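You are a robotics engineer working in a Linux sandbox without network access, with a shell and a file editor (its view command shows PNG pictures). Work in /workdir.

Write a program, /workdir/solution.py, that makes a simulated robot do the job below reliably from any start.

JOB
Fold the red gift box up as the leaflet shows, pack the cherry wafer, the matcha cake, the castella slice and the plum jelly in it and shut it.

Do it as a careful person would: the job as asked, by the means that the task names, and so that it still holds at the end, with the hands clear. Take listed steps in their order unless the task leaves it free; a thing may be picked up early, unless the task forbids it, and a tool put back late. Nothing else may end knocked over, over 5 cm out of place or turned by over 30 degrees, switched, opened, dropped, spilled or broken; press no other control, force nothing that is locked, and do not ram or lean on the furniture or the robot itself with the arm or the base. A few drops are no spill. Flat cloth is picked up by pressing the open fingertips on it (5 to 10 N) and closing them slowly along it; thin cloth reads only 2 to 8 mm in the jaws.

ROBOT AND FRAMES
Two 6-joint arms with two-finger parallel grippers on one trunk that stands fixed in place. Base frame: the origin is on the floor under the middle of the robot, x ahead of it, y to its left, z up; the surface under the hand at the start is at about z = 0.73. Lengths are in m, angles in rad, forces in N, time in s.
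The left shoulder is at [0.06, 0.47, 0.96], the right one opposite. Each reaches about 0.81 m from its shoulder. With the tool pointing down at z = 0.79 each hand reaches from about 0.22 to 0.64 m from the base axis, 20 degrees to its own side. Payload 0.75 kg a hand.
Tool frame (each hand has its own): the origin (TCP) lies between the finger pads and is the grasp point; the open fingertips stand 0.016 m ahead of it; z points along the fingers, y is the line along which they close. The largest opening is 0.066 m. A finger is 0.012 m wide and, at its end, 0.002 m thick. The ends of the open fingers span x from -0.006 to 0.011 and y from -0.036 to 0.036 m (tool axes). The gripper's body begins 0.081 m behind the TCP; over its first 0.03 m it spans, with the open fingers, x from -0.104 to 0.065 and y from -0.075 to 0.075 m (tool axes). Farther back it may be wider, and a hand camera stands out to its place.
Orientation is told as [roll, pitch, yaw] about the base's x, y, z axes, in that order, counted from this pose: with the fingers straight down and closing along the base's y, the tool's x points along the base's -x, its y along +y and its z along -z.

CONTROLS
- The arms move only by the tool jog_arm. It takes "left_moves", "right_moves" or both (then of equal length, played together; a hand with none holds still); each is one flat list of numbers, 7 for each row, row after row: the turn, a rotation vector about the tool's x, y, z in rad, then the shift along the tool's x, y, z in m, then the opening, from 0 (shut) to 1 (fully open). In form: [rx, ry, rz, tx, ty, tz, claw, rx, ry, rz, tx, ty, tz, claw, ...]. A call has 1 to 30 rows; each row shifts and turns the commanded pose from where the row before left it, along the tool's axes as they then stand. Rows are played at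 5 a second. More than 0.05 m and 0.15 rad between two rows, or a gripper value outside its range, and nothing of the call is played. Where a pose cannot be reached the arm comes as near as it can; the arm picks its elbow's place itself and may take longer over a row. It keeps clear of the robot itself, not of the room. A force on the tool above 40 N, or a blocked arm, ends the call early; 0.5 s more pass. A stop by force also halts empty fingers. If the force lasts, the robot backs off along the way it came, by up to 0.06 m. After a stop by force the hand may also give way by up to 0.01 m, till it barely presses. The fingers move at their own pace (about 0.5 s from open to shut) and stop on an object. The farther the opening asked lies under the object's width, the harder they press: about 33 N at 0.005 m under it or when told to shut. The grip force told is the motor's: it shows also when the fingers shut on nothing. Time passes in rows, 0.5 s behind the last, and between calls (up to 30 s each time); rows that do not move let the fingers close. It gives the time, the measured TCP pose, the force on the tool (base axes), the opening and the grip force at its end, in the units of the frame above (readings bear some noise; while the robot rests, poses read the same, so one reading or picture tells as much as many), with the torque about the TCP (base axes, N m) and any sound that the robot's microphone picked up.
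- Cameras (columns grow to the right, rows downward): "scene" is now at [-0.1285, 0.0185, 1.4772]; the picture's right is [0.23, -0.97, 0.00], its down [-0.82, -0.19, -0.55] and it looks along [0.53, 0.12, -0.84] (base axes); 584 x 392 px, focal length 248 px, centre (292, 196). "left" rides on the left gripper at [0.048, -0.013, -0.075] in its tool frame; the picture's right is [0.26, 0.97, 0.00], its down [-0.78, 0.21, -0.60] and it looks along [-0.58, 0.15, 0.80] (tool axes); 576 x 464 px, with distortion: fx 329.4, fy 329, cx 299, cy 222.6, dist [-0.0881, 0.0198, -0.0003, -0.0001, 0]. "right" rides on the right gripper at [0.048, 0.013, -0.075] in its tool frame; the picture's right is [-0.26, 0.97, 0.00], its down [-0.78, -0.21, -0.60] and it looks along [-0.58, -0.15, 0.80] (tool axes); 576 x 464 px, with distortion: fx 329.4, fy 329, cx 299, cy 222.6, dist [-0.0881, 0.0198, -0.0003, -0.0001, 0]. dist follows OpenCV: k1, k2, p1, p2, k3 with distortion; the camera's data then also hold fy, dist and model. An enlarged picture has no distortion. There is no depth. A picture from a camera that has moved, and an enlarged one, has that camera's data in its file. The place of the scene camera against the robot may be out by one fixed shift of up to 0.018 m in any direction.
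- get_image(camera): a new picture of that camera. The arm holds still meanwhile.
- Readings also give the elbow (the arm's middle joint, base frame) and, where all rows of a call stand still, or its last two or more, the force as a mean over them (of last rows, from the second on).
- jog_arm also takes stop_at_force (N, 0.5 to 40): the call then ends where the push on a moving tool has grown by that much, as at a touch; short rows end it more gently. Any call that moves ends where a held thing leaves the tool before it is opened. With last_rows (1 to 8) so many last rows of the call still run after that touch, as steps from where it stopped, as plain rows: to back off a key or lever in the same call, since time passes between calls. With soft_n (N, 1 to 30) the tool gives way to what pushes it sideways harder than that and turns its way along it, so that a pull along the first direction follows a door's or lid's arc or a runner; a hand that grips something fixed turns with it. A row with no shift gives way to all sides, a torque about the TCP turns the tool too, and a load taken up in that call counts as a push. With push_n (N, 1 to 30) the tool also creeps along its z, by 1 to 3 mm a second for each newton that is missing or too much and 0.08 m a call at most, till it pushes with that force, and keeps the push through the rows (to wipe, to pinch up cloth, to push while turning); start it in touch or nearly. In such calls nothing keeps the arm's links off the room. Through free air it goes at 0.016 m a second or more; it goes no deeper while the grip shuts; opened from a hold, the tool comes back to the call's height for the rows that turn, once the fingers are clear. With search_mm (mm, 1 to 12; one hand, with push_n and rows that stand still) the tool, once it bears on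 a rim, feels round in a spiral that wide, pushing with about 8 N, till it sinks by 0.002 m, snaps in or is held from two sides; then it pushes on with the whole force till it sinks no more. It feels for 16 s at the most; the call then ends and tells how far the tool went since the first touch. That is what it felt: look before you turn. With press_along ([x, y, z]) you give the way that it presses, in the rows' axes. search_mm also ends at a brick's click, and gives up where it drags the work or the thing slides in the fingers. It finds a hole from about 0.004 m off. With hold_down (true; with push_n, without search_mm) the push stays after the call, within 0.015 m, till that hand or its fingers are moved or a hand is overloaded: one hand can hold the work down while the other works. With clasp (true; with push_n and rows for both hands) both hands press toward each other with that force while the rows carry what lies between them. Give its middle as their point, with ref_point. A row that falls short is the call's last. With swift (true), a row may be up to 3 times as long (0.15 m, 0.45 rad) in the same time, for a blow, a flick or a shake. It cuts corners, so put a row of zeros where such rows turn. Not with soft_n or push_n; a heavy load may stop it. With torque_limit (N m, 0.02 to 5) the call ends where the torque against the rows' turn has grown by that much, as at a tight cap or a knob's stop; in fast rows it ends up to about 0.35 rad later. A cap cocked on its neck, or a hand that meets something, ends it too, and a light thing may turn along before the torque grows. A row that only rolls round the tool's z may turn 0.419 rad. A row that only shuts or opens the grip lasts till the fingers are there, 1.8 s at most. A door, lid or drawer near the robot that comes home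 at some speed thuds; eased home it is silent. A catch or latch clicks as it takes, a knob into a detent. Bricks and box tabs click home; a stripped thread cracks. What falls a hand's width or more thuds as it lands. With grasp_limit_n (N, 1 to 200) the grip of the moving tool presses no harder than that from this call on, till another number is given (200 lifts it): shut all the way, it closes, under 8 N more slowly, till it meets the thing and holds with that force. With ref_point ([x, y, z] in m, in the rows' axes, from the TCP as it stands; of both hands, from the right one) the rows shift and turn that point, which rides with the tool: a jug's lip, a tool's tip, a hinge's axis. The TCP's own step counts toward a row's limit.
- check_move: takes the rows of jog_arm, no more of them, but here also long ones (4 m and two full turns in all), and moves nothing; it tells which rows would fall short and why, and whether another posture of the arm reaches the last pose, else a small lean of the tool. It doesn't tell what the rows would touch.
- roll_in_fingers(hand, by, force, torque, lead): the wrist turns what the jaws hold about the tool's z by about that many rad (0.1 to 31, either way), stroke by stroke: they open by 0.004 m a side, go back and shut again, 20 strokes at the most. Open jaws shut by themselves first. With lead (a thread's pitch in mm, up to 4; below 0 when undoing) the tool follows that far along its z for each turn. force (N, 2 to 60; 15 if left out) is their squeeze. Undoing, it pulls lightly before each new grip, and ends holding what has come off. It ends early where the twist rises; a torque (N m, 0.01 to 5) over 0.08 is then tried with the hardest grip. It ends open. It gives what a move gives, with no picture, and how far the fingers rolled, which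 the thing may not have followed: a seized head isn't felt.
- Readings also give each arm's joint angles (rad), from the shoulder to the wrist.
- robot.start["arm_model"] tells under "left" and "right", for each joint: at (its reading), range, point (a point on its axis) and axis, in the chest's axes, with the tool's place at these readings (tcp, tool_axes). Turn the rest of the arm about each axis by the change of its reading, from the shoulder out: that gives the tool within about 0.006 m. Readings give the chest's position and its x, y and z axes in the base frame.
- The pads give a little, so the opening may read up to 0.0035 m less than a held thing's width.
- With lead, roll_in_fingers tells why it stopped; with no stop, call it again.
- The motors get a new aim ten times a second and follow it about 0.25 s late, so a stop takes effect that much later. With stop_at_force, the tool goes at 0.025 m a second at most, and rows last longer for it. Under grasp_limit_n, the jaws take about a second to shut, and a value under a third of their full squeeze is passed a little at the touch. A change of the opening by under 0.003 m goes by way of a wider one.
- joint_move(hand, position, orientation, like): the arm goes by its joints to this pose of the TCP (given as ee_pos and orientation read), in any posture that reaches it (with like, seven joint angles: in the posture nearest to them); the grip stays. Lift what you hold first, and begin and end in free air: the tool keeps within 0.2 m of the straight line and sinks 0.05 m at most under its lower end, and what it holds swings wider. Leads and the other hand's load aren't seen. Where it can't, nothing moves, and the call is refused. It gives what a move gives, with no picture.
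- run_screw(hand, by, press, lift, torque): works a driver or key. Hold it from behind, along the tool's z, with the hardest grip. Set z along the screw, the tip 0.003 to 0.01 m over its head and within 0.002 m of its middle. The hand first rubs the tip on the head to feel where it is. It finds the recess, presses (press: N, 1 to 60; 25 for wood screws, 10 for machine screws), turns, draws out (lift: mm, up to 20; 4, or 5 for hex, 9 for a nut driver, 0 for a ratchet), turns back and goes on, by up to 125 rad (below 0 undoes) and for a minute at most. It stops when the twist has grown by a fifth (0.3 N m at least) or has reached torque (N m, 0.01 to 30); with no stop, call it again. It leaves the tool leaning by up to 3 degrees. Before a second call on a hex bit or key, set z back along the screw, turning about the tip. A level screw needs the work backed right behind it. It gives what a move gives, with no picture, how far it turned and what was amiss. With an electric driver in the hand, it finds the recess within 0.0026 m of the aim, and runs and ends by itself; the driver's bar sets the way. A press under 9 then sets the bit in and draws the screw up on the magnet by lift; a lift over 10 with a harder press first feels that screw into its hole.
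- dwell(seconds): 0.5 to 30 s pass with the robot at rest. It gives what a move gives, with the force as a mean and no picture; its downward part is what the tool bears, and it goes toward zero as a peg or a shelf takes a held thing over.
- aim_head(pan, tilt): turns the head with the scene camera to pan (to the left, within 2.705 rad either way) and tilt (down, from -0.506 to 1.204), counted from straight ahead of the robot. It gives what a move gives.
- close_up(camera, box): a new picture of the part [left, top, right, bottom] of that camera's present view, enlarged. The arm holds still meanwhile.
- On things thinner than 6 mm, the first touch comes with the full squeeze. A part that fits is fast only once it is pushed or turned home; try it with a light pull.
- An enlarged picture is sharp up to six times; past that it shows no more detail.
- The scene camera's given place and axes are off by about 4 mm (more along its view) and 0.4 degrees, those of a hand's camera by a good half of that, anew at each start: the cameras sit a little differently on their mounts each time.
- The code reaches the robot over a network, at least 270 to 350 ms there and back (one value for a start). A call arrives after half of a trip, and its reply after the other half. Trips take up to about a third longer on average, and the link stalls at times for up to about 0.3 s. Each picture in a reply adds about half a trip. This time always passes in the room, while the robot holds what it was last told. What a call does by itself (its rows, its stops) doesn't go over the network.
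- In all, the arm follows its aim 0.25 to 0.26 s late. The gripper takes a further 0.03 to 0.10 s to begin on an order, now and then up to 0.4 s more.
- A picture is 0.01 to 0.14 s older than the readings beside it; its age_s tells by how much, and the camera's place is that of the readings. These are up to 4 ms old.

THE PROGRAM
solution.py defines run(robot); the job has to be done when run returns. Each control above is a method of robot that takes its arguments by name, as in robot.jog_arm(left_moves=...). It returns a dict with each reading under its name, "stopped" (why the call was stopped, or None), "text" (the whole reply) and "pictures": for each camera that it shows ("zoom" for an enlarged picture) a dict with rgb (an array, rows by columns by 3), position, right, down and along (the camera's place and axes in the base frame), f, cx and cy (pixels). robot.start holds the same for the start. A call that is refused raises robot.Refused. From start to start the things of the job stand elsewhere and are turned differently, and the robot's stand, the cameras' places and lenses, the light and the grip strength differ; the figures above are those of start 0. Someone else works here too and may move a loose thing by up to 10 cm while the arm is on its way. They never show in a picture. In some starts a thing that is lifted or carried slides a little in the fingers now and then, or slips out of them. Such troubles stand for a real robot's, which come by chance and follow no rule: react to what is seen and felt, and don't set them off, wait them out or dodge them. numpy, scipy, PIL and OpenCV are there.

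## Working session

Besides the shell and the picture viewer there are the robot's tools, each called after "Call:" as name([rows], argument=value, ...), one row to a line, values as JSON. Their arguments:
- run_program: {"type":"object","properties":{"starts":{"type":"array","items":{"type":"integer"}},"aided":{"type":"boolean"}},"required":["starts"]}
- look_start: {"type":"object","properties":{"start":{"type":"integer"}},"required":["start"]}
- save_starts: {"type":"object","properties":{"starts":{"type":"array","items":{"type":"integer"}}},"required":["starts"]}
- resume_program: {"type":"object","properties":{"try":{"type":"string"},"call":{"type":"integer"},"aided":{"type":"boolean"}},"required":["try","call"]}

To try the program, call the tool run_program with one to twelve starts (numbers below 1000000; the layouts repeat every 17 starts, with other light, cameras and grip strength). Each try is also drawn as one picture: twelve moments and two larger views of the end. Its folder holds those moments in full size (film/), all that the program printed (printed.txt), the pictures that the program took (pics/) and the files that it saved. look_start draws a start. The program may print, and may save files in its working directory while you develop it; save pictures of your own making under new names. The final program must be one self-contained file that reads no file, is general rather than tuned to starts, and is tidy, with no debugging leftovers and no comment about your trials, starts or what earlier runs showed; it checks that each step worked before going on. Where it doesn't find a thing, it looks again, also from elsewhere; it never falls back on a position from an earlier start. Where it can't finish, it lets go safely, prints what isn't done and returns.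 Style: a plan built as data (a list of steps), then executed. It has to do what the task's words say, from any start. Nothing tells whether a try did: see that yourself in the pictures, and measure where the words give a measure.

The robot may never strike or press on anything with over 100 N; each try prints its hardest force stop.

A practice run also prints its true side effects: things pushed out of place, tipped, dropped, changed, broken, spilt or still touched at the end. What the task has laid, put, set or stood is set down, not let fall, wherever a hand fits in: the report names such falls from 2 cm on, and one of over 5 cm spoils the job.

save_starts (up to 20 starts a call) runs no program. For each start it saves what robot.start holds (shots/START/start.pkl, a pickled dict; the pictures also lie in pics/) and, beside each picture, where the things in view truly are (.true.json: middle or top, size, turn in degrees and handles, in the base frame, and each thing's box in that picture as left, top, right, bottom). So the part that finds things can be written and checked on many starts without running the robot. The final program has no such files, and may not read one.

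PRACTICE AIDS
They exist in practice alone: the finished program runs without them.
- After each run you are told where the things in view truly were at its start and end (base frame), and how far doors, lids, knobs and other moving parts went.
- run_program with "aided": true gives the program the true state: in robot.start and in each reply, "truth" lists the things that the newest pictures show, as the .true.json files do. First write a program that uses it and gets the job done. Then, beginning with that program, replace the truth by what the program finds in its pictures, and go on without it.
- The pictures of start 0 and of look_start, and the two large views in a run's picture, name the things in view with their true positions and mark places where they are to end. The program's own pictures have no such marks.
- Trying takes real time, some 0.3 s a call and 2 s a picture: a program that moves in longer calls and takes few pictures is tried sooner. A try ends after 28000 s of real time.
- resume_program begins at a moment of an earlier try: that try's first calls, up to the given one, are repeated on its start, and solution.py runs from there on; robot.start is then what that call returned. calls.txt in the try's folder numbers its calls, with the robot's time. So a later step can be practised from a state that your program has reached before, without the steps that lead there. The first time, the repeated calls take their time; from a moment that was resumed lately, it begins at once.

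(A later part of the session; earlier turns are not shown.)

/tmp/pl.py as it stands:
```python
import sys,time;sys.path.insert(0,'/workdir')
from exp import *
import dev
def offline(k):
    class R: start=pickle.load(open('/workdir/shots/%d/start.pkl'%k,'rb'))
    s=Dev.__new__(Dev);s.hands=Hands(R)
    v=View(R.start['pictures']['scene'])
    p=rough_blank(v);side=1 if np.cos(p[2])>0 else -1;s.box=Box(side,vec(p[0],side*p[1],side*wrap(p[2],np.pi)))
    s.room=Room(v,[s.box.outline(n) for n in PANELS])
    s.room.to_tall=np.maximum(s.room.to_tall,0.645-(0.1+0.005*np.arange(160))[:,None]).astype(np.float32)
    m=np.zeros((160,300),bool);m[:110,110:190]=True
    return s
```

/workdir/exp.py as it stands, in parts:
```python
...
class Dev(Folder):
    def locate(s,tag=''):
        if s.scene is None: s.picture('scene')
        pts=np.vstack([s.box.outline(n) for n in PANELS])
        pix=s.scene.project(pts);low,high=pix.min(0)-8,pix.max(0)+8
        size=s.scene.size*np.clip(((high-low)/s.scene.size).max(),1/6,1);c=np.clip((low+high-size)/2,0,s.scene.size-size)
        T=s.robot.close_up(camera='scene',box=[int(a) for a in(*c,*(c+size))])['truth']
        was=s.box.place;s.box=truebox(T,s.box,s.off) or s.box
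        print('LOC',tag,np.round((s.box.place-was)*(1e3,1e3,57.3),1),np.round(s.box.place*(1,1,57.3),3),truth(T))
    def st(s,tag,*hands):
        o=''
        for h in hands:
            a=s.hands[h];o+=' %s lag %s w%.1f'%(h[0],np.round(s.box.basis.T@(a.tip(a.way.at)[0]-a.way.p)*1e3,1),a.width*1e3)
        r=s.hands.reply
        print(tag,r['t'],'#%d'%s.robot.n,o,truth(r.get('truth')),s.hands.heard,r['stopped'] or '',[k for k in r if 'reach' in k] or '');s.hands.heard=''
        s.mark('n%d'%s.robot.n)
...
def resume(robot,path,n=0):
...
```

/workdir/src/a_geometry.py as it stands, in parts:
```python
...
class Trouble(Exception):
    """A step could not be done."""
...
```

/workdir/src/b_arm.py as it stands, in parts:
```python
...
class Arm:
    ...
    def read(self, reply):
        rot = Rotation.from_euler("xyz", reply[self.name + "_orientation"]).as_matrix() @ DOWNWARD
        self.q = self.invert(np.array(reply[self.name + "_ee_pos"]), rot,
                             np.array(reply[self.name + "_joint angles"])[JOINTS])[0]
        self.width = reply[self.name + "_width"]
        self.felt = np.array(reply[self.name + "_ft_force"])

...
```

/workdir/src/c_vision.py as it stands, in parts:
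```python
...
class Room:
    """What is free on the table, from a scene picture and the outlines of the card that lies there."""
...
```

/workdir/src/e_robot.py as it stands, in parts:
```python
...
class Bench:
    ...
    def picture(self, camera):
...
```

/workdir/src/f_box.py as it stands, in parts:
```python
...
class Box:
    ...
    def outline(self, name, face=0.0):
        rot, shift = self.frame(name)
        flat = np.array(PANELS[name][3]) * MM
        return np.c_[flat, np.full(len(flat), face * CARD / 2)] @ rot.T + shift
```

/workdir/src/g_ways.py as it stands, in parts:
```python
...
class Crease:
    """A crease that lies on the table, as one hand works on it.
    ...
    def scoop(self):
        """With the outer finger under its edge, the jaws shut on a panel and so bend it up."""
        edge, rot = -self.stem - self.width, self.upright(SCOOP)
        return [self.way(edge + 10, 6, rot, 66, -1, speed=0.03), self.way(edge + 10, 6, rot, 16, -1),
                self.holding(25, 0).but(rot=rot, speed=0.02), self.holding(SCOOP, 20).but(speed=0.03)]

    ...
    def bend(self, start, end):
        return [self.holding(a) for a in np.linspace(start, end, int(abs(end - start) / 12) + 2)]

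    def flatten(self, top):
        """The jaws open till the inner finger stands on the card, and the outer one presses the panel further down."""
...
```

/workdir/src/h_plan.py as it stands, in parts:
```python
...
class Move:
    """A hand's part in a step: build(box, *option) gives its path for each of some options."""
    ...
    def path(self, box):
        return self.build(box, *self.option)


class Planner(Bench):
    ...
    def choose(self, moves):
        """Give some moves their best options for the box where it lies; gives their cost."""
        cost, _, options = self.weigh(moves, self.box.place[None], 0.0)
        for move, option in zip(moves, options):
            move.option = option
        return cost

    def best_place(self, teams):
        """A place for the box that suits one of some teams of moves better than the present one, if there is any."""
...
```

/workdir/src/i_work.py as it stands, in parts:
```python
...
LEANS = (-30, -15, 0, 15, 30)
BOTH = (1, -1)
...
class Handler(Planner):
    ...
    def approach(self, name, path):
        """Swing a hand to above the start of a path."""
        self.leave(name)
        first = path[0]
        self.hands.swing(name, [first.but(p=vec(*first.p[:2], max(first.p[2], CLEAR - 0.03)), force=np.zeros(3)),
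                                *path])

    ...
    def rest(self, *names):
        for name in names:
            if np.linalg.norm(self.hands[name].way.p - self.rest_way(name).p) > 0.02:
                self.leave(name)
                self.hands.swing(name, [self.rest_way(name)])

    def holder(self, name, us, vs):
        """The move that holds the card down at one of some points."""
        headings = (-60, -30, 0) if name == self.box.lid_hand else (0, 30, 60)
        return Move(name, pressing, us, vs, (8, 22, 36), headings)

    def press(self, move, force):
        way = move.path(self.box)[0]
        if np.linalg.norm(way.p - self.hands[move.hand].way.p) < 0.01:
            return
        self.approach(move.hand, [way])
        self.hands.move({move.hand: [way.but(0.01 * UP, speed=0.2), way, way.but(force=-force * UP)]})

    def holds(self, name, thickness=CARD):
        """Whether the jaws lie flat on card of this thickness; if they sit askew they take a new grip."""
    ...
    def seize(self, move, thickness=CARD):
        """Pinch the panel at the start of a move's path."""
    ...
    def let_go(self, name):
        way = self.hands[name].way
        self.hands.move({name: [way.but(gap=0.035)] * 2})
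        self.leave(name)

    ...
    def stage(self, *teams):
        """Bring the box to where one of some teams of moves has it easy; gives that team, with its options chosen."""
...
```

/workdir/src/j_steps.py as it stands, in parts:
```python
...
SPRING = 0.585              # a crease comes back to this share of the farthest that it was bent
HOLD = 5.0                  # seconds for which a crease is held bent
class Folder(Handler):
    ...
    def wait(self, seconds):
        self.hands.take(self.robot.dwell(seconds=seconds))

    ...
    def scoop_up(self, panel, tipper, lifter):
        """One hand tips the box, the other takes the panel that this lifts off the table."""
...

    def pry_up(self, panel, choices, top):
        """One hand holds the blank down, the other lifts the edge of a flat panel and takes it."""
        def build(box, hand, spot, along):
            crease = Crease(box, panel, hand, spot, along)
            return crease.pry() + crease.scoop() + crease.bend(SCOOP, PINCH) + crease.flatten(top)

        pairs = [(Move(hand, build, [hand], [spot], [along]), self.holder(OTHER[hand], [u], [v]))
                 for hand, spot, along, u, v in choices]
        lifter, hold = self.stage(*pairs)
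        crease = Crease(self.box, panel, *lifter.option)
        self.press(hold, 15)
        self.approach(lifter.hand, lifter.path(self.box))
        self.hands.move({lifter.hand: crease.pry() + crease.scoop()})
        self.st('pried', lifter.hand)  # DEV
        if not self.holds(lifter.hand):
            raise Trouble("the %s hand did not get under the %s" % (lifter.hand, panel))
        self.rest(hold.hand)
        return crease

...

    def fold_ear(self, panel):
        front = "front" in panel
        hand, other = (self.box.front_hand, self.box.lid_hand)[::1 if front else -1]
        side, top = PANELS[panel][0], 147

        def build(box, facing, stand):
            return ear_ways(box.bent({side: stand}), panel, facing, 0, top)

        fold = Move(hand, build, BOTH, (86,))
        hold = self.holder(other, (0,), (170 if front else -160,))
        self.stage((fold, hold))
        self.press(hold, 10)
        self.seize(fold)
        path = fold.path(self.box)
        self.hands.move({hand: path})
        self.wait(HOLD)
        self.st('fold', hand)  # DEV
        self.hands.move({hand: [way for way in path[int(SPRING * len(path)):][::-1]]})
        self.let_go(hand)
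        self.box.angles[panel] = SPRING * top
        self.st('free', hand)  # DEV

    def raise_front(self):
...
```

```bash
cd /workdir; python3 - <<'E'
p='src/j_steps.py';t=open(p).read()
a=t.index("    def pry_up(");b=t.index("    def fold_ear(")
new='''    def pry_up(self, panel, choices):
        """One hand holds the blank down, the other lifts the edge of a flat panel and takes it."""
        def build(box, hand, spot, along):
            crease = Crease(box, panel, hand, spot, along)
            return crease.pry() + crease.scoop() + crease.bend(SCOOP, 70)

        pairs = [(Move(hand, build, [hand], [spot], [along]), self.holder(OTHER[hand], [u], [v]))
                 for hand, spot, along, u, v in choices]
        lifter, hold = self.stage(*pairs)
        crease = Crease(self.box, panel, *lifter.option)
        self.press(hold, 15)
        self.approach(lifter.hand, lifter.path(self.box))
        self.hands.move({lifter.hand: crease.pry() + crease.scoop()})
        self.st('pried', lifter.hand)  # DEV
        if not self.holds(lifter.hand):
            raise Trouble("the %s hand did not get under the %s" % (lifter.hand, panel))
        self.rest(hold.hand)
        return crease

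    def stand_up(self, crease, top):
        """Bend a pinched panel to this angle and let it go where it will rest."""
        self.hands.move({crease.hand: crease.bend(SCOOP, top)})
        self.wait(1.0)
        self.hands.move({crease.hand: crease.bend(top, SPRING * top)})
        self.let_go(crease.hand)
        self.box.angles[crease.name] = SPRING * top
        self.st('free', crease.hand)  # DEV

    def crease_hard(self, panel, top, spots):
        """Pinch a standing panel, bend it over to this angle, hold it there, and let it come back."""
        def build(box, hand, *option):
            crease = Crease(box, panel, hand, *option)
            return crease.bend(box.angles[panel], PINCH) + crease.flatten(top)

        move, = self.stage(*([Move(hand, build, [hand], spots, BOTH, LEANS)] for hand in HANDS))
        self.rest(OTHER[move.hand])
        self.seize(move)
        crease = Crease(self.box, panel, *move.option)
        self.hands.move({move.hand: move.path(self.box)})
        self.wait(HOLD)
        self.st('over', move.hand)  # DEV
        self.hands.move({move.hand: crease.flatten(top)[::-1] + crease.bend(PINCH, SPRING * top)})
        self.let_go(move.hand)
        self.box.angles[panel] = SPRING * top
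        self.st('free', move.hand)  # DEV

    def fold_near_side(self):
        choices = [(self.box.front_hand, v, 1, 116, v + w) for v in (-5, 25, 50) for w in (0, 25)]
        self.stand_up(self.pry_up("near side", choices), 110)

    def fold_far_side(self):
        tipper = self.tipper(self.box.lid_hand, 134, 7)
        lifter = self.lifter(self.box.front_hand, "far side", (-55, -30), 90)
        self.stage((tipper, lifter))
        crease = self.scoop_up("far side", tipper, lifter)
        self.let_go(tipper.hand)
        self.rest(tipper.hand)
        self.stand_up(crease, 110)

'''
t=t[:a]+new+t[b:]
open(p,'w').write(t)
E
cat > /tmp/t3.py <<'E'
import sys;sys.path.insert(0,'/tmp')
from pl import *
for k in range(17):
    s=offline(k)
    def build(box, hand, spot, along):
        crease = Crease(box, 'near side', hand, spot, along)
        return crease.pry() + crease.scoop() + crease.bend(SCOOP, 70)
    choices = [(s.box.front_hand, v, 1, 116, v + w) for v in (-5, 25, 50) for w in (0, 25)]
    pairs = [(Move(hand, build, [hand], [spot], [along]), s.holder(OTHER[hand], [u], [v])) for hand, spot, along, u, v in choices]
    t=time.time();print(k,np.round(s.box.place*(1,1,57.3),2),end='');p=s.best_place(pairs)
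    if p is not None: s.box=s.box.at(p)
    team=min(pairs,key=s.choose);print('     ',round(s.choose(team),1),[m.option for m in team],round(time.time()-t,1))
E
python3 /tmp/t3.py
```

```text
0 [ 0.41 -0.13  6.  ]  place 12.0 -> 3.7 [ 0.44 -0.02 -5.  ]
      3.3 [('right', 50, 1), (116, 75, 36, -60)] 1.5
1 [ 0.46 -0.01 12.  ]  place 9.1 -> 2.7 [ 0.46   0.04  15.001]
      2.6 [('right', 50, 1), (116, 75, 22, -60)] 1.0
2 [ 0.45  0.07 12.  ]  place 3.0 -> 3.0 [ 0.46   0.04  10.001]
      3.0 [('right', -5, 1), (116, 20, 22, -60)] 0.6
3 [ 0.49 -0.04 12.  ]  place 9.4 -> 4.0 [ 0.46 -0.04  5.  ]
      4.0 [('right', 50, 1), (116, 75, 36, -60)] 0.6
4 [ 0.51  0.02 -9.  ]  place 13.5 -> 2.8 [ 0.46   0.06  15.001]
      2.6 [('right', 25, 1), (116, 50, 22, -60)] 1.1
5 [0.49 0.03 0.  ]  place 4.6 -> 2.7 [ 0.46   0.06  15.001]
      2.6 [('right', 25, 1), (116, 50, 22, -60)] 0.7
6 [ 0.47 -0.01  6.  ]  place 2.8 -> 2.7 [ 0.46   0.04  15.001]
      2.8 [('right', 50, 1), (116, 75, 36, -60)] 0.6
7 [ 0.46 -0.14 -3.  ]  place 17.5 -> 4.9 [ 0.44  -0.1   10.001]
      4.8 [('left', 50, 1), (116, 75, 36, -60)] 0.5
8 [ 0.44 -0.14  3.  ]  place 10.3 -> 6.1 [ 0.44  -0.12  10.001]
      5.3 [('left', 50, 1), (116, 75, 36, -60)] 0.4
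9 [  0.48   0.02 -21.  ]  place 21.1 -> 2.8 [ 0.46   0.06  15.001]
      2.6 [('left', 25, 1), (116, 50, 22, -60)] 0.6
10 [ 0.46 -0.04 -3.  ]  place 4.7 -> 2.8 [ 0.46   0.04  15.001]
      2.6 [('right', 50, 1), (116, 75, 22, -60)] 0.8
11 [ 0.46 -0.02  6.  ]  place 3.3 -> 3.9 [ 0.44 -0.04 -5.  ]
      3.3 [('left', 50, 1), (116, 75, 36, -60)] 0.6
12 [ 0.45 -0.01  9.  ]  place 3.5 -> 2.7 [ 0.46   0.06  15.001]
      2.6 [('right', 25, 1), (116, 50, 22, -60)] 0.6
13 [ 0.41 -0.08 33.  ]  place 10.7 -> 4.3 [ 0.44  -0.08  10.001]
      4.2 [('left', 25, 1), (116, 50, 36, -60)] 0.5
14 [  0.47   0.03 -15.  ]  place 11.0 -> 2.9 [ 0.48 -0.    5.  ]
      2.8 [('right', 50, 1), (116, 75, 36, -60)] 0.6
15 [ 0.45 -0.09 -3.  ]  place 11.0 -> 4.3 [ 0.44  -0.08  10.001]
      4.2 [('right', 25, 1), (116, 50, 36, -60)] 0.6
16 [ 0.45 -0.03 -3.  ]  place 3.7 -> 3.1 [ 0.48 -0.02  5.  ]
      3.0 [('right', 50, 1), (116, 75, 36, -60)] 1.5
```

```bash
cd /workdir; cat > solution.py <<'E'
import sys;sys.path.insert(0,'/workdir')
from exp import *
def run(robot):
    s=resume(robot,'031_start6/cal.pkl',35);H=s.hands;F,L='right','left';robot=s.robot
    s.locate();s.room=Room(s.picture('scene'),[s.box.outline(n) for n in PANELS])
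    for f in (s.fold_near_side,s.fold_far_side):
        f();s.rest(L,F);s.locate();s.st('==')
    for n in ('far side','near side'):
        s.crease_hard(n,158,(-40,0,40));s.rest(L,F);s.locate();s.st('==')
    for n in ('near front ear','far front ear','near back ear','far back ear'):
        s.fold_ear(n)
    s.rest(L,F);s.locate();s.st('==ears')
    s.raise_front()
    s.rest(L,F);s.locate();s.st('==front')
E
```

```text
(no output)
```

Call:
resume_program(try="031_start6", call=35, aided=true)

```text
start 6: the program crashed; ended at 118 s after 18 calls; force stops 0; side effects: gb box right side is still touched; gb box right back ear is still touched; picture: runs/043_start6/film.png
truly, at the start (base frame, m): red gift box middle [0.454, -0.016, 0.731], turned 5.0 degrees; cherry wafer middle [0.376, 0.439, 0.743], turned -66.0 degrees; red gift box inside top [0.454, -0.014, 0.733], turned 5.0 degrees; matcha cake middle [0.369, -0.412, 0.743], turned 13.0 degrees; castella slice middle [0.469, 0.476, 0.743], turned -71.0 degrees; plum jelly middle [0.341, -0.316, 0.743], turned 22.0 degrees; red gift box left front ear middle [0.349, -0.134, 0.731], turned to -0.0 degrees (shut 90.0, open 0.0); red gift box left side middle [0.339, -0.027, 0.731], turned to 0.0 degrees (shut 90.0, open 0.0); red gift box left lid wing middle [0.329, 0.183, 0.731], turned to 0.0 degrees (shut 90.0, open 0.0); red gift box front wall middle [0.464, -0.121, 0.731], turned to -0.0 degrees (shut 90.0, open 0.0); red gift box lid middle [0.434, 0.19, 0.731], turned to 0.0 degrees (shut 90.0, open 0.0); red gift box wall top middle [0.466, -0.148, 0.731], turned to -0.0 degrees (shut 90.0, open 0.0); red gift box inner wall middle [0.469, -0.175, 0.731], turned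 to 0.0 degrees (shut 90.0, open 0.0); red gift box lid flap middle [0.425, 0.285, 0.731], turned to 0.0 degrees (shut 90.0, open 0.0); red gift box left back ear middle [0.329, 0.078, 0.731], turned to 0.0 degrees (shut 90.0, open 0.0); red gift box back wall middle [0.444, 0.09, 0.731], turned to -0.0 degrees (shut 90.0, open 0.0)
truly, at the end (base frame, m): red gift box middle [0.46, 0.033, 0.732], turned 13.0 degrees; cherry wafer middle [0.376, 0.439, 0.743], turned -66.0 degrees; red gift box inside top [0.459, 0.035, 0.733], turned 13.0 degrees; matcha cake middle [0.369, -0.412, 0.743], turned 13.0 degrees; castella slice middle [0.469, 0.476, 0.743], turned -71.0 degrees; plum jelly middle [0.341, -0.316, 0.743], turned 22.0 degrees; red gift box right back ear middle [0.548, 0.162, 0.731], turned to 0.1 degrees (shut 90.0, open 0.0); red gift box left side middle [0.347, 0.007, 0.732], turned to -0.0 degrees (shut 90.0, open 0.0); red gift box left back ear middle [0.323, 0.109, 0.732], turned to 0.1 degrees (shut 90.0, open 0.0); red gift box right side middle [0.572, 0.06, 0.731], turned to 0.0 degrees (shut 90.0, open 0.0); red gift box back wall middle [0.436, 0.136, 0.732], turned to 0.1 degrees (shut 90.0, open 0.0); red gift box right lid wing middle [0.515, 0.261, 0.732], turned to 0.3 degrees (shut 90.0, open 0.0); red gift box left front ear middle [0.372, -0.098, 0.732], turned to -0.0 degrees (shut 90.0, open 0.0); red gift box left lid wing middle [0.309, 0.213, 0.732], turned to 0.2 degrees (shut 90.0, open 0.0); red gift box lid middle [0.413, 0.234, 0.732], turned to -0.1 degrees (shut 90.0, open 0.0); red gift box right front ear middle [0.597, -0.045, 0.732], turned to 0.0 degrees (shut 90.0, open 0.0)
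truly, parts that move: red gift box left front ear turns from 90 (shut) to 0 (open) degrees: -0 at the start, -0 to -0 on the way, -0 at the end; red gift box left side turns from 90 (shut) to 0 (open) degrees: 0 at the start, 0 to 0.1 on the way, -0 at the end; red gift box left lid wing turns from 90 (shut) to 0 (open) degrees: 0 at the start, 0 to 0.2 on the way, 0.2 at the end; red gift box front wall turns from 90 (shut) to 0 (open) degrees: -0 at the start, -0 to -0 on the way, -0 at the end; red gift box lid turns from 90 (shut) to 0 (open) degrees: 0 at the start, -0.1 to 0.1 on the way, -0.1 at the end; red gift box wall top turns from 90 (shut) to 0 (open) degrees: -0 at the start, -0.1 to -0 on the way, -0.1 at the end; red gift box inner wall turns from 90 (shut) to 0 (open) degrees: 0 at the start, 0 to 0.2 on the way, 0.1 at the end; red gift box lid flap turns from 90 (shut) to 0 (open) degrees: 0 at the start, 0 to 0.2 on the way, 0.2 at the end
LOC  [ 0.  0. -0.] [ 0.459 -0.015  5.647] box [0.454, -0.016, 0.731] 5 tilt 0
  place 3.5 -> 2.7 [ 0.46   0.04  15.001]
  drag 0.0 [(-50, -150, 8, 0), (-50, 150, 8, -30)]
LOC  [ 3.2 -5.1 -1.5] [ 0.463  0.035 13.536] box [0.458, 0.034, 0.732] 13 tilt 0
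  place 2.6 -> 2.5 [ 0.46   0.04  15.001]
  staged 2.6 [('right', 50, 1), (116, 75, 22, -60)]
pried 118.2 #53  r lag [-1.1  0.8 -0.2] w0.0 box [0.46, 0.033, 0.732] 13 tilt 0   
Traceback (most recent call last):
  File "solution.py", line 7, in run
    f();s.rest(L,F);s.locate();s.st('==')
    ~^^
  File "/workdir/src/j_steps.py", line 95, in fold_near_side
    self.stand_up(self.pry_up("near side", choices), 110)
                  ~~~~~~~~~~~^^^^^^^^^^^^^^^^^^^^^^
  File "/workdir/src/j_steps.py", line 62, in pry_up
    raise Trouble("the %s hand did not get under the %s" % (lifter.hand, panel))
a_geometry.Trouble: the right hand did not get under the near side
```

```bash
cd /workdir; cat runs/043_start6/calls.txt | tail -22; ls runs/043_start6 runs/043_start6/film runs/043_start6/pics | head -60
```

```text
32 63.2 s get_image
33 67.5 s jog_arm
34 67.8 s get_image
35 70.9 s jog_arm
36 71.2 s get_image
37 71.7 s close_up
38 72.2 s get_image
39 76.3 s jog_arm
40 78.4 s jog_arm
41 81.7 s jog_arm
42 83.8 s jog_arm
43 86.7 s jog_arm
44 88.7 s jog_arm
45 91.7 s jog_arm
46 93.7 s jog_arm
47 97.1 s jog_arm
48 97.4 s close_up
49 101.7 s jog_arm
50 104.5 s jog_arm
51 109.1 s jog_arm
52 116.3 s jog_arm
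53 118.2 s jog_arm
runs/043_start6:
calls.txt
film
film.png
n53.pkl
pics
printed.txt
solution.py

runs/043_start6/film:
00_66s.png
01_71s.png
02_72s.png
03_72s.png
04_79s.png
05_84s.png
06_92s.png
07_97s.png
08_105s.png
09_105s.png
10_116s.png
11_118s.png

runs/043_start6/pics:
046_scene.json
046_scene.png
047_zoom.json
047_zoom.png
048_scene.json
048_scene.png
062_zoom.json
062_zoom.png
```

```bash
cd /workdir/runs; for d in 00[6-9]* 01[0-4]*; do echo "=== $d"; grep -v "^import\|^from" $d/solution.py | cut -c1-220 | head -24; echo "--"; cut -c1-200 $d/printed.txt | tail -7; done | head -300
```

```text
=== 006_start6
def run(robot):
    b=Bench(robot);place=b.calibrate();save(b,place)
--
    ~~~~~~~~~~~~~~~^^^^^^^^^^^^^^^^^^^^
  File "/workdir/src/b_arm.py", line 178, in move
    rows = {name + "_moves": [a for way in ways[k:k + 30] for a in self[name].row(way)]
                                                                   ~~~~~~~~~~~~~~^^^^^
  File "/workdir/src/b_arm.py", line 128, in row
    raise Trouble("the %s hand cannot reach %s" % (self.name, np.round(way.p, 3)))
a_geometry.Trouble: the left hand cannot reach [0.288 0.207 0.841]
=== 007_start6
def run(robot):
    b=Bench(robot);place=b.calibrate();save(b,place)
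--
right look [ 1.15  0.72  1.28 -0.76  1.15  0.24] 0.89
right look [ 0.85  0.71  1.09 -0.18  1.51 -1.36] 1.0
right look [ 0.48  0.73  1.2   0.52  1.36 -2.32] 0.99
right look [ 0.58  0.75  1.21  0.67  1.26 -1.08] 1.0
calib [ 0.4595 -0.0152  0.0993] scene [ -1.9   0.4 -11.5   0.3   0.6  -4.4] chi 50.86637436206111 186 share 0.9855769230769231
[[-21.2  -5.8   5.3  49.1 -34.7 -63.8  -2.2   0.8   0.6   1.8   0.9  -1.1  -0.2   2.1   0.4]
 [ -9.    5.2   0.4  20.5 -14.8  19.1   3.1  -1.    2.4   1.2  -1.6   0.6  -0.6  -0.4   1.3]] [array([-1.3, -1.2, -1.1, -0.7, -0.9, -0.9, -0.6, -0.6, -0.6, -1. , -0.2,  0.2,  0.2,  0.3,  0.6, -1.5, -1
=== 008_start6
def run(robot):
    b,place=restore(robot,'/workdir/runs/007_start6/state.pkl');F=Frame(place);H=b.hands
    RL=axes(F.d(0.1,-0.45,-1),F.d(1,0,0)*-1)
    RR=axes(F.d(0.6,0.1,-1),F.d(1,0,0))
    hold=Way(F.p(0,50,3),RL)
    H.move({'left':[hold.but(0.1*UP),hold.but(0.01*UP)],'right':[Way(F.p(-147,-20,100),RR),Way(F.p(-147,-20,10),RR)]});rep(b,F,'over')
    H.move({'left':[hold.but(speed=0.03),hold.but(force=-10*UP)],'right':Way(F.p(-147,-20,1),RR,speed=0.03)});rep(b,F,'down',0)
    H.move({'right':Way(F.p(-147,-20,1),RR,force=-1*UP,speed=0.03)});rep(b,F,'down',0)
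    def at(th,r,f): return Way(F.p(-91.7-r*cosd(th),-20,1.5+r*sind(th)),RR,force=F.d(cosd(th),0,-sind(th))*f,speed=0.03)
    H.move({'right':at(-0.5,49.5,3)});rep(b,F,'in')
    for th in(5,10,20,30,45):
        H.move({'right':at(th,49.5,3)});rep(b,F,th,th in(10,45))
    for th in(60,75,90):
        H.move({'right':at(th,43,0)});rep(b,F,th,th==90)
    H.move({'right':at(30,70,0)});rep(b,F,'off')
    H.take(robot.dwell(seconds=10));rep(b,F,'10s',0)
    H.move({'right':[at(50,40,0),at(90,40,0),at(110,40,0)]});rep(b,F,110)
    H.move({'right':at(45,70,0)});rep(b,F,'off')
    H.move({'right':[at(60,40,0),at(90,40,0),at(110,40,0),at(135,40,0)]});rep(b,F,135)
    H.move({'right':[at(100,50,0),at(45,70,0)]});rep(b,F,'off')
    H.take(robot.dwell(seconds=30));rep(b,F,'30s')
--
off 94.8  l [-0.8 48.1  6.1] err [-0.8 -1.9  3.1] f [-3.  3. 10.] w 0.0| r [-148.4  -13.4   47.5] err [ 3.9  6.6 11. ] f [ 3.  7. -4.] w 0.1| box [0.454, -0.016, 0.731] 5 tilt 0 
10s 106.2  l [-0.6 47.9  6.1] err [-0.6 -2.1  3.1] f [-2.  3.  9.] w 0.0| r [-149.4  -13.9   48.5] err [ 2.9  6.1 12. ] f [ 2.  3. -3.] w 0.1| box [0.454, -0.016, 0.731] 5 tilt 0 
110 109.9  l [-0.6 47.9  6.1] err [-0.6 -2.1  3.1] f [-2.  3.  9.] w 0.0| r [-73.9 -15.5  49.3] err [ 4.2  4.5 10.2] f [-5. -5.  2.] w 0.1| box [0.454, -0.016, 0.731] 5 tilt 0 
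off 113.5  l [-0.6 47.8  6.1] err [-0.6 -2.2  3.1] f [-3.  2.  9.] w 0.0| r [-137.5  -16.7   62.1] err [ 3.7  3.3 11.1] f [ 3.  6. -4.] w 0.1| box [0.454, -0.016, 0.731] 5 tilt 0 
135 118.1  l [-0.6 47.6  6.2] err [-0.6 -2.4  3.2] f [-1.  2.  9.] w 0.0| r [-58.8 -16.1  40.9] err [ 4.6  3.9 11.1] f [-5. -5.  3.] w 0.1| box [0.454, -0.016, 0.731] 5 tilt 0 
off 122.5  l [-0.6 47.6  6.2] err [-0.6 -2.4  3.2] f [-2.  3.  9.] w 0.0| r [-136.8  -14.9   62.2] err [ 4.4  5.1 11.2] f [ 3.  6. -4.] w 0.1| box [0.454, -0.016, 0.731] 5 tilt 0 
30s 153.9  l [-0.4 47.4  6.2] err [-0.4 -2.6  3.2] f [-2.  1.  8.] w 0.0| r [-138.9  -15.    64.1] err [ 2.3  5.  13.1] f [ 2.  1. -2.] w 0.1| box [0.454, -0.016, 0.731] 5 tilt 0 
=== 009_start6
def run(robot):
    b=Bench(robot);place=b.calibrate();save(b,place);F=Frame(place);H=b.hands
    RL=axes(F.d(0.1,-0.45,-1),F.d(1,0,0)*-1)
    RR=axes(F.d(0.6,0.1,-1),F.d(1,0,0))
    hold=Way(F.p(0,50,3),RL)
    H.move({'left':[hold.but(0.1*UP),hold.but(0.01*UP)],'right':[Way(F.p(-147,-20,100),RR),Way(F.p(-147,-20,10),RR)]});rep(b,F,'over')
    H.move({'left':[hold.but(speed=0.03),hold.but(force=-10*UP)],'right':Way(F.p(-147,-20,1),RR,speed=0.03)});rep(b,F,'down',0)
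    H.move({'right':Way(F.p(-147,-20,1),RR,force=-1*UP,speed=0.03)});rep(b,F,'down',0)
    def at(th,r,f): return Way(F.p(-91.7-r*cosd(th),-20,1.5+r*sind(th)),RR,force=F.d(cosd(th),0,-sind(th))*f,speed=0.03)
    H.move({'right':at(-0.5,49.5,3)});rep(b,F,'in')
    for th in(5,10,20,30,45):
        H.move({'right':at(th,49.5,3)});rep(b,F,th,th in(10,45))
    for th in(60,75,90):
        H.move({'right':at(th,43,0)});rep(b,F,th,th==90)
    H.move({'right':at(30,70,0)});rep(b,F,'off')
    H.take(robot.dwell(seconds=10));rep(b,F,'10s',0)
    H.move({'right':[at(50,40,0),at(90,40,0),at(110,40,0)]});rep(b,F,110)
    H.move({'right':at(45,70,0)});rep(b,F,'off')
    H.move({'right':[at(60,40,0),at(90,40,0),at(110,40,0),at(135,40,0)]});rep(b,F,135)
    H.move({'right':[at(100,50,0),at(45,70,0)]});rep(b,F,'off')
    H.take(robot.dwell(seconds=30));rep(b,F,'30s')
--
off 100.7  l [-0.5 46.4  6.2] err [-0.5 -3.6  3.2] f [-2.  1. 14.] w 0.1| r [-152.5  -20.    36.2] err [-0.2 -0.  -0.3] f [ 3.  5. -4.] w 0.1| box [0.456, -0.016, 0.731] 6 tilt 0 
10s 112.1  l [-0.4 46.4  6.2] err [-0.4 -3.6  3.2] f [ 0.  1. 14.] w 0.1| r [-153.9  -20.6   36.8] err [-1.6 -0.6  0.3] f [ 2.  3. -3.] w 0.1| box [0.456, -0.016, 0.731] 6 tilt 0 
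110 115.8  l [-0.4 46.3  6.2] err [-0.4 -3.7  3.2] f [-2.  1. 16.] w 0.1| r [-78.1 -22.1  38.8] err [-0.1 -2.1 -0.2] f [-4. -5.  2.] w 0.1| box [0.456, -0.016, 0.731] 6 tilt 0 
off 119.5  l [-0.4 46.3  6.2] err [-0.4 -3.7  3.2] f [-0.  1. 14.] w 0.1| r [-141.2  -17.8   52.4] err [0.  2.2 1.4] f [ 5.  7. -4.] w 0.1| box [0.456, -0.016, 0.731] 6 tilt 0 
135 124.4  l [-0.4 46.3  6.2] err [-0.4 -3.7  3.2] f [-2.  1. 14.] w 0.1| r [-65.  -20.4  29.4] err [-1.6 -0.4 -0.4] f [-4. -5.  3.] w 0.1| box [0.456, -0.016, 0.731] 6 tilt 0 
off 128.8  l [-0.4 46.3  6.2] err [-0.4 -3.7  3.2] f [-1.  1. 15.] w 0.1| r [-139.8  -20.    51.9] err [1.4 0.  0.9] f [ 3.  6. -4.] w 0.1| box [0.456, -0.016, 0.731] 6 tilt 0 
30s 160.2  l [ 0.1 46.3  6.1] err [ 0.1 -3.7  3.1] f [-1.  1. 16.] w 0.1| r [-142.2  -20.3   54.2] err [-1.  -0.3  3.2] f [ 1.  1. -2.] w 0.1| box [0.456, -0.016, 0.731] 6 tilt 0 
=== 010_start6
def run(robot):
    b,place=restore(robot,'/workdir/runs/009_start6/state.pkl');F=Frame(place);H=b.hands
    RL=axes(F.d(0.0,-0.45,-1),F.d(0,1,0))
    RL=axes(F.d(0.0,-0.45,-1),F.d(-1,0,0))
    RR=axes(F.d(0.45,0.0,-1),F.d(1,0,0))
    hold=Way(F.p(30,40,5),RL,0.05)
    def fw(p,**k): return Way(p+RR[:,1]*JAW/2,RR,JAW,**k)
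    R=['right']
    H.move({'left':[hold.but(0.1*UP),hold.but(0.01*UP)],'right':[fw(F.p(-147,-20,100)),fw(F.p(-147,-20,10))]})
    H.move({'left':[hold.but(speed=0.03),hold.but(force=-10*UP)],'right':fw(F.p(-147,-20,0.5),speed=0.03)});rep(b,F,'down')
    def at(th,r,f): return fw(F.p(-91.7-r*cosd(th),-20,1.0+r*sind(th)),force=F.d(cosd(th),0,-sind(th))*f,speed=0.03)
    H.move({'right':[at(0,49,0),at(0,49,2.5)]});rep(b,F,'in',1,R)
    for th in(3,6,10,20,30,45,60):
        H.move({'right':at(th,49,2.5)});rep(b,F,th,th in(10,45),R)
    H.move({'right':at(60,70,0)});rep(b,F,'off',1,R)
    H.take(robot.dwell(seconds=10));rep(b,F,'10s',0,R)
--
10 83.7  r [-95.9 -25.7  27.2] err [14.  -5.7  4.1] f [ 3.  7. -4.] w 66.0| box [0.456, -0.016, 0.731] 6 tilt 0; Lside 0.8 
20 85.5  r [-95.1 -26.6  33.5] err [12.5 -6.6  2.2] f [-1. -2. -4.] w 66.0| box [0.456, -0.016, 0.731] 6 tilt 0; Lside 0.8 
30 86.7  r [-93.5 -26.1  39.7] err [10.5 -6.1  0.6] f [-1. -1. -4.] w 66.0| box [0.456, -0.016, 0.731] 6 tilt 0; Lside 0.7 
45 88.2  r [-88.7 -26.3  48. ] err [ 7.6 -6.3 -1.2] f [-1. -0. -4.] w 66.0| box [0.456, -0.016, 0.731] 6 tilt 0; Lside 0.7 
60 90.1  r [-81.7 -25.4  55.7] err [ 4.4 -5.4 -1.3] f [ 0. -0. -5.] w 66.0| box [0.456, -0.016, 0.731] 6 tilt 0; Lside 0.7 
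off 91.8  r [-96.1 -20.2  75.1] err [ 0.5 -0.2 -0. ] f [ 4.  6. -3.] w 66.0| box [0.456, -0.016, 0.731] 6 tilt 0; Lside 0.7 
10s 103.2  r [-97.5 -20.6  76.3] err [-0.9 -0.6  1.2] f [ 2.  4. -3.] w 66.0| box [0.456, -0.016, 0.731] 6 tilt 0; Lside 0.7 
=== 011_start6
def run(robot):
    b,place=restore(robot,'/workdir/runs/009_start6/state.pkl');F=Frame(place);H=b.hands
    b.picture('scene')
    hold=Way(F.p(45,5,4),leaning(H['left'],F.p(45,5,4),25),0.06)
    H.move({'left':[hold.but(0.1*UP),hold.but(0.01*UP)]})
    H.move({'left':[hold.but(speed=0.03),hold.but(force=-18*UP)]})
    for lean,f,sp in[(25,1,.01),(25,5,.01),(10,1,.01),(10,2.5,.01),(10,5,.01),(55,1,.01),(55,2.5,.01),(55,5,.01),(25,2.5,.1),(25,8,.01)]:
        RR=axes(F.d(sind(lean),0.0,-cosd(lean)),F.d(1,0,0));z0=2.2*sind(lean)+0.8
        def fw(p,**k): return Way(p+RR[:,1]*JAW/2,RR,JAW,**k)
        def at(th,r,f): return fw(F.p(-91.7-r*cosd(th),0,z0+r*sind(th)),force=F.d(cosd(th),0,-sind(th))*f,speed=sp)
        def cur(): p,r=H['right'].tip();return F.inv(p-r[:,1]*JAW/2)
        try: H.move({'right':[fw(F.p(-147,0,60)),fw(F.p(-147,0,8)),fw(F.p(-147,0,z0),speed=0.03),at(0,49,0),at(0,49,f)]})
        except Trouble as e: print(lean,e);continue
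        o=['%.1f,%.1f'%(cur()[0],cur()[2])]
        for th in((1.5,3,4.5,6,9,15,25) if sp<.05 else (25,)):
            H.move({'right':at(th,49,f)});o.append('%.1f,%.1f:%s'%(cur()[0],cur()[2],ang(b,'left side')))
            if cur()[0]>-134 and (ang(b,'left side') or 0)<5: break
        H.move({'right':[fw(F.p(-147,0,40))]})
        print(lean,f,sp,' '.join(o),'off',ang(b,'left side'),boxpos(b))
        H.move({'right':[fw(F.p(-130,0,40)),fw(F.p(-130,0,4),speed=0.05),fw(F.p(-130,0,3),force=-3*UP)]})
--
10 2.5 0.01 -136.3,1.6 -136.3,1.7:0.1 -136.3,2.2:1.2 -136.3,3.4:2.7 -136.3,4.4:3.9 -136.2,5.3:5.0 -126.7,13.7:0.5 off 0.5 ([0.457, -0.015, 0.731], 6.0)
10 5 0.01 -135.7,1.2 -134.9,1.2:0.1 -134.7,1.6:0.6 -134.9,2.8:2.1 -134.7,3.8:3.1 -134.6,4.7:4.1 -133.9,8.2:8.3 -123.8,16.5:0.0 off 0.0 ([0.458, -0.014, 0.731], 7.0)
55 the right hand cannot reach [ 0.332 -0.028  0.817]
55 the right hand cannot reach [ 0.332 -0.028  0.817]
55 the right hand cannot reach [ 0.332 -0.028  0.817]
25 2.5 0.1 -134.5,2.6 -124.4,24.0:0.0 off 0.0 ([0.459, -0.014, 0.731], 7.0)
25 8 0.01 -128.3,4.3 -127.6,4.8:0.8 off 0.0 ([0.465, -0.013, 0.731], 8.0)
=== 012_start6
def run(robot):
    b,place=restore(robot,'/workdir/runs/009_start6/state.pkl');F=Frame(place);H=b.hands
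    b.picture('scene');A=H['right']
    for N,G in[(15,8),(25,15)]:
        def rot(l): return axes(F.d(sind(l),0.0,-cosd(l)),F.d(1,0,0))
        def w(l,gap,g,z=3,f=0,sp=0.03): return Way(F.p(-83,0,z),rot(l),gap,-f*UP,sp,TIP+vec(0,g/2,0))
        def st(): 
            p=F.inv(A.tip(TIP+vec(0,A.width/2,0))[0]);q=F.inv(A.tip(TIP-vec(0,A.width/2,0))[0])
            return 'in %.1f,%.1f out %.1f,%.1f g%.0f a %s'%(p[0],p[2],q[0],q[2],H.reply['right_gripper_force'],ang(b,'left side'))
        H.move({'right':[w(3,JAW,JAW,60,0,.15),w(3,JAW,JAW,10,0,.15),w(3,JAW,JAW),w(3,JAW,JAW,3,4)]});print('down',st())
        H.move({'right':[w(3,.058,.058,3,4),w(3,.058,.058,3,N)]});print('near',st())
        H.move({'right':[w(3,0.04,.057,3,N)]},grasp_limit_n=G);print('shut',st())
        for l in(0,-3,-6,-10,-15,-20,-25,-30,-35,-40):
            try: H.move({'right':[w(l,0.04,A.width,3,N)]});print(l,st())
            except Trouble as e: print(e);break
            if A.width<0.045: break
        rep(b,F,'top',1,[])
        H.move({'right':[w(l,JAW,JAW,3,0),w(l,JAW,JAW,50,0,.1)]},grasp_limit_n=200);rep(b,F,'off',1,[])
        H.take(robot.dwell(seconds=10));rep(b,F,'10s',0,[])
        if ang(b,'left side')>3: break
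--
down in -87.2,3.7 out -153.2,1.1 g0 a 0.8
near in -87.7,3.3 out -145.7,2.6 g0 a 0.1
shut in -89.2,3.4 out -134.6,2.8 g13 a 0.1
0 in -89.7,3.4 out -129.4,4.7 g0 a 0.1
top 114.0  box [0.458, -0.007, 0.732] 4 tilt 0; Lback ear 0.9 
off 117.8  box [0.462, -0.005, 0.732] 5 tilt 0; Lback ear 0.9 
10s 129.1  box [0.462, -0.005, 0.732] 5 tilt 0; Lback ear 0.9 
=== 013_start6
def run(robot):
    b,place=restore(robot,'/workdir/runs/009_start6/state.pkl');F=Frame(place);H=b.hands
    b.picture('scene');A=H['right']
    for N,G in[(15,8),(20,16),(25,30)]:
        def rot(l): return axes(F.d(sind(l),0.0,-cosd(l)),F.d(1,0,0))
        def w(l,gap,g,z=3,f=0,sp=0.03,u=-83): return Way(F.p(u,0,z),rot(l),gap,-f*UP,sp,TIP+vec(0,g/2,0))
        def mid(x): return x.but(p=x.p-x.rot@(x.at-TIP),at=TIP)
        def st(): 
            p=F.inv(A.tip(TIP+vec(0,A.width/2,0))[0]);q=F.inv(A.tip(TIP-vec(0,A.width/2,0))[0])
            return 'in %.1f,%.1f out %.1f,%.1f g%.0f a %s'%(p[0],p[2],q[0],q[2],H.reply['right_gripper_force'],ang(b,'left side'))
        H.move({'right':[w(5,JAW,JAW,40,0,.15,-79),w(5,JAW,JAW,10,0,.15,-79),w(5,JAW,JAW,u=-79),mid(w(5,JAW,JAW,3,4,u=-79))]})
        H.move({'right':[mid(w(5,JAW,JAW,3,N,u=-79))]});print('near',st())
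        H.move({'right':[mid(w(5,0.04,JAW,3,N,u=-79))]},grasp_limit_n=G);print('shut',st())
        u=F.inv(A.tip(TIP+vec(0,A.width/2,0))[0])[0]
        for l in(3,0,-3,-6,-10,-15,-20,-25,-30,-35,-40):
            try: H.move({'right':[w(l,0.04,A.width,3,N,u=u)]});print(l,st())
            except Trouble as e: print(e);break
            if A.width<0.043: break
        H.move({'right':[w(l,0.04,A.width,3,0,u=u),w(l,JAW,JAW,5,0),w(l,JAW,JAW,50,0,.1)]},grasp_limit_n=200);rep(b,F,'off',1,[])
        if ang(b,'left side')>3: break
        F.o[:2]=vec(*boxpos(b)[0][:2])+place[:2]-vec(0.454,-0.016)
--
shut in -101.2,3.9 out -143.1,1.7 g2 a 0.7
3 in -107.4,3.8 out -147.8,2.9 g1 a -0.0
off 103.0  box [0.457, -0.01, 0.731] 6 tilt 0 
near in -78.9,6.2 out -144.0,1.3 g0 a 0.0
shut in -99.5,3.6 out -142.3,1.1 g10 a 0.1
3 in -104.0,4.1 out -145.8,3.0 g6 a 2.0
off 114.4  box [0.455, -0.013, 0.732] 6 tilt 0; Lside 1.1 
=== 014_start6
def run(robot):
    b,place=restore(robot,'/workdir/runs/009_start6/state.pkl');F=Frame(place);H=b.hands
    b.picture('scene');A=H['right'];off=place-vec(0.454,-0.016,np.radians(5.2))
    hold=Way(F.p(10,20,4),leaning(H['left'],F.p(10,20,4),20),0.06)
    H.move({'left':[hold.but(0.1*UP),hold.but(0.01*UP),hold.but(speed=0.03),hold.but(force=-6*UP)]});rep(b,F,'hold',0,['left'])
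    hold=hold.but(vec(-0.095,0,0),force=-6*UP,speed=0.05)
    H.move({'left':hold});rep(b,F,'drag',1,['left']);retruth(b,F,off)
    hold=Way(H['left'].tip()[0]-MM*UP,hold.rot,0.06,-16*UP);H.move({'left':hold})
    RR=axes(F.d(0.5,0.35,-1),F.d(1,0,0));AT=TIP-vec(0,JAW/2,0)
    def w(u,z,sp=0.04,f=(0,0,0)): return Way(F.p(u,-10,z),RR,JAW,f,sp,AT)
    def pol(th,r): return w(-91.7-r*cosd(th),1.5+r*sind(th))
    def st(tag): 
        a=A;e=F.inv(a.tip(AT)[0]);print(tag,np.round(e,1),np.round(e-F.inv(a.way.p),1),np.round(F.R.T@a.felt),ang(b,'left side'),boxpos(b))
    H.move({'right':[w(-152,80,.2),w(-152,10,.1),w(-152,-12),w(-134,-12)]});st('under');rep(b,F,'',1,[])
    for th in(-5,5,15,25):
        H.move({'right':pol(th,40)});st(th)
    H.move({'right':pol(-5,40)});st('back')
    for th in(25,35,45):
        H.move({'right':pol(th,40)});st(th)
    H.move({'right':[pol(20,40),pol(0,40)]});st('back')
    for th in(45,60,75):
        H.move({'right':pol(th,40)});st(th)
    rep(b,F,'',1,[])
    H.move({'right':[pol(45,40),pol(20,40),pol(0,40)]});st('back')
--
back [-147.7   -7.5   33.6] [-16.    2.5  32.1] [-1. -1.  4.] 0.2 ([0.389, -0.01, 0.731], 4.0)
45 [-137.3   -9.5   61.7] [-17.3   0.5  31.9] [-1. -0. -4.] 0.2 ([0.389, -0.01, 0.731], 4.0)
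60 [-128.7  -10.5   67.1] [-17.   -0.5  30.9] [-1. -1. -3.] 0.2 ([0.389, -0.009, 0.731], 4.0)
75 [-119.9   -9.6   71.9] [-17.9   0.4  31.7] [-1. -1. -4.] 0.2 ([0.389, -0.009, 0.731], 4.0)
 102.2  box [0.389, -0.009, 0.731] 4 tilt 0 
back [-147.6   -7.    33.4] [-15.9   3.   31.9] [-1. -1.  2.] 0.2 ([0.389, -0.009, 0.731], 4.0)
20s [-148.2   -7.    31.8] [-16.5   3.   30.3] [-1. -1.  2.] 0.2 ([0.389, -0.009, 0.731], 4.0)
```

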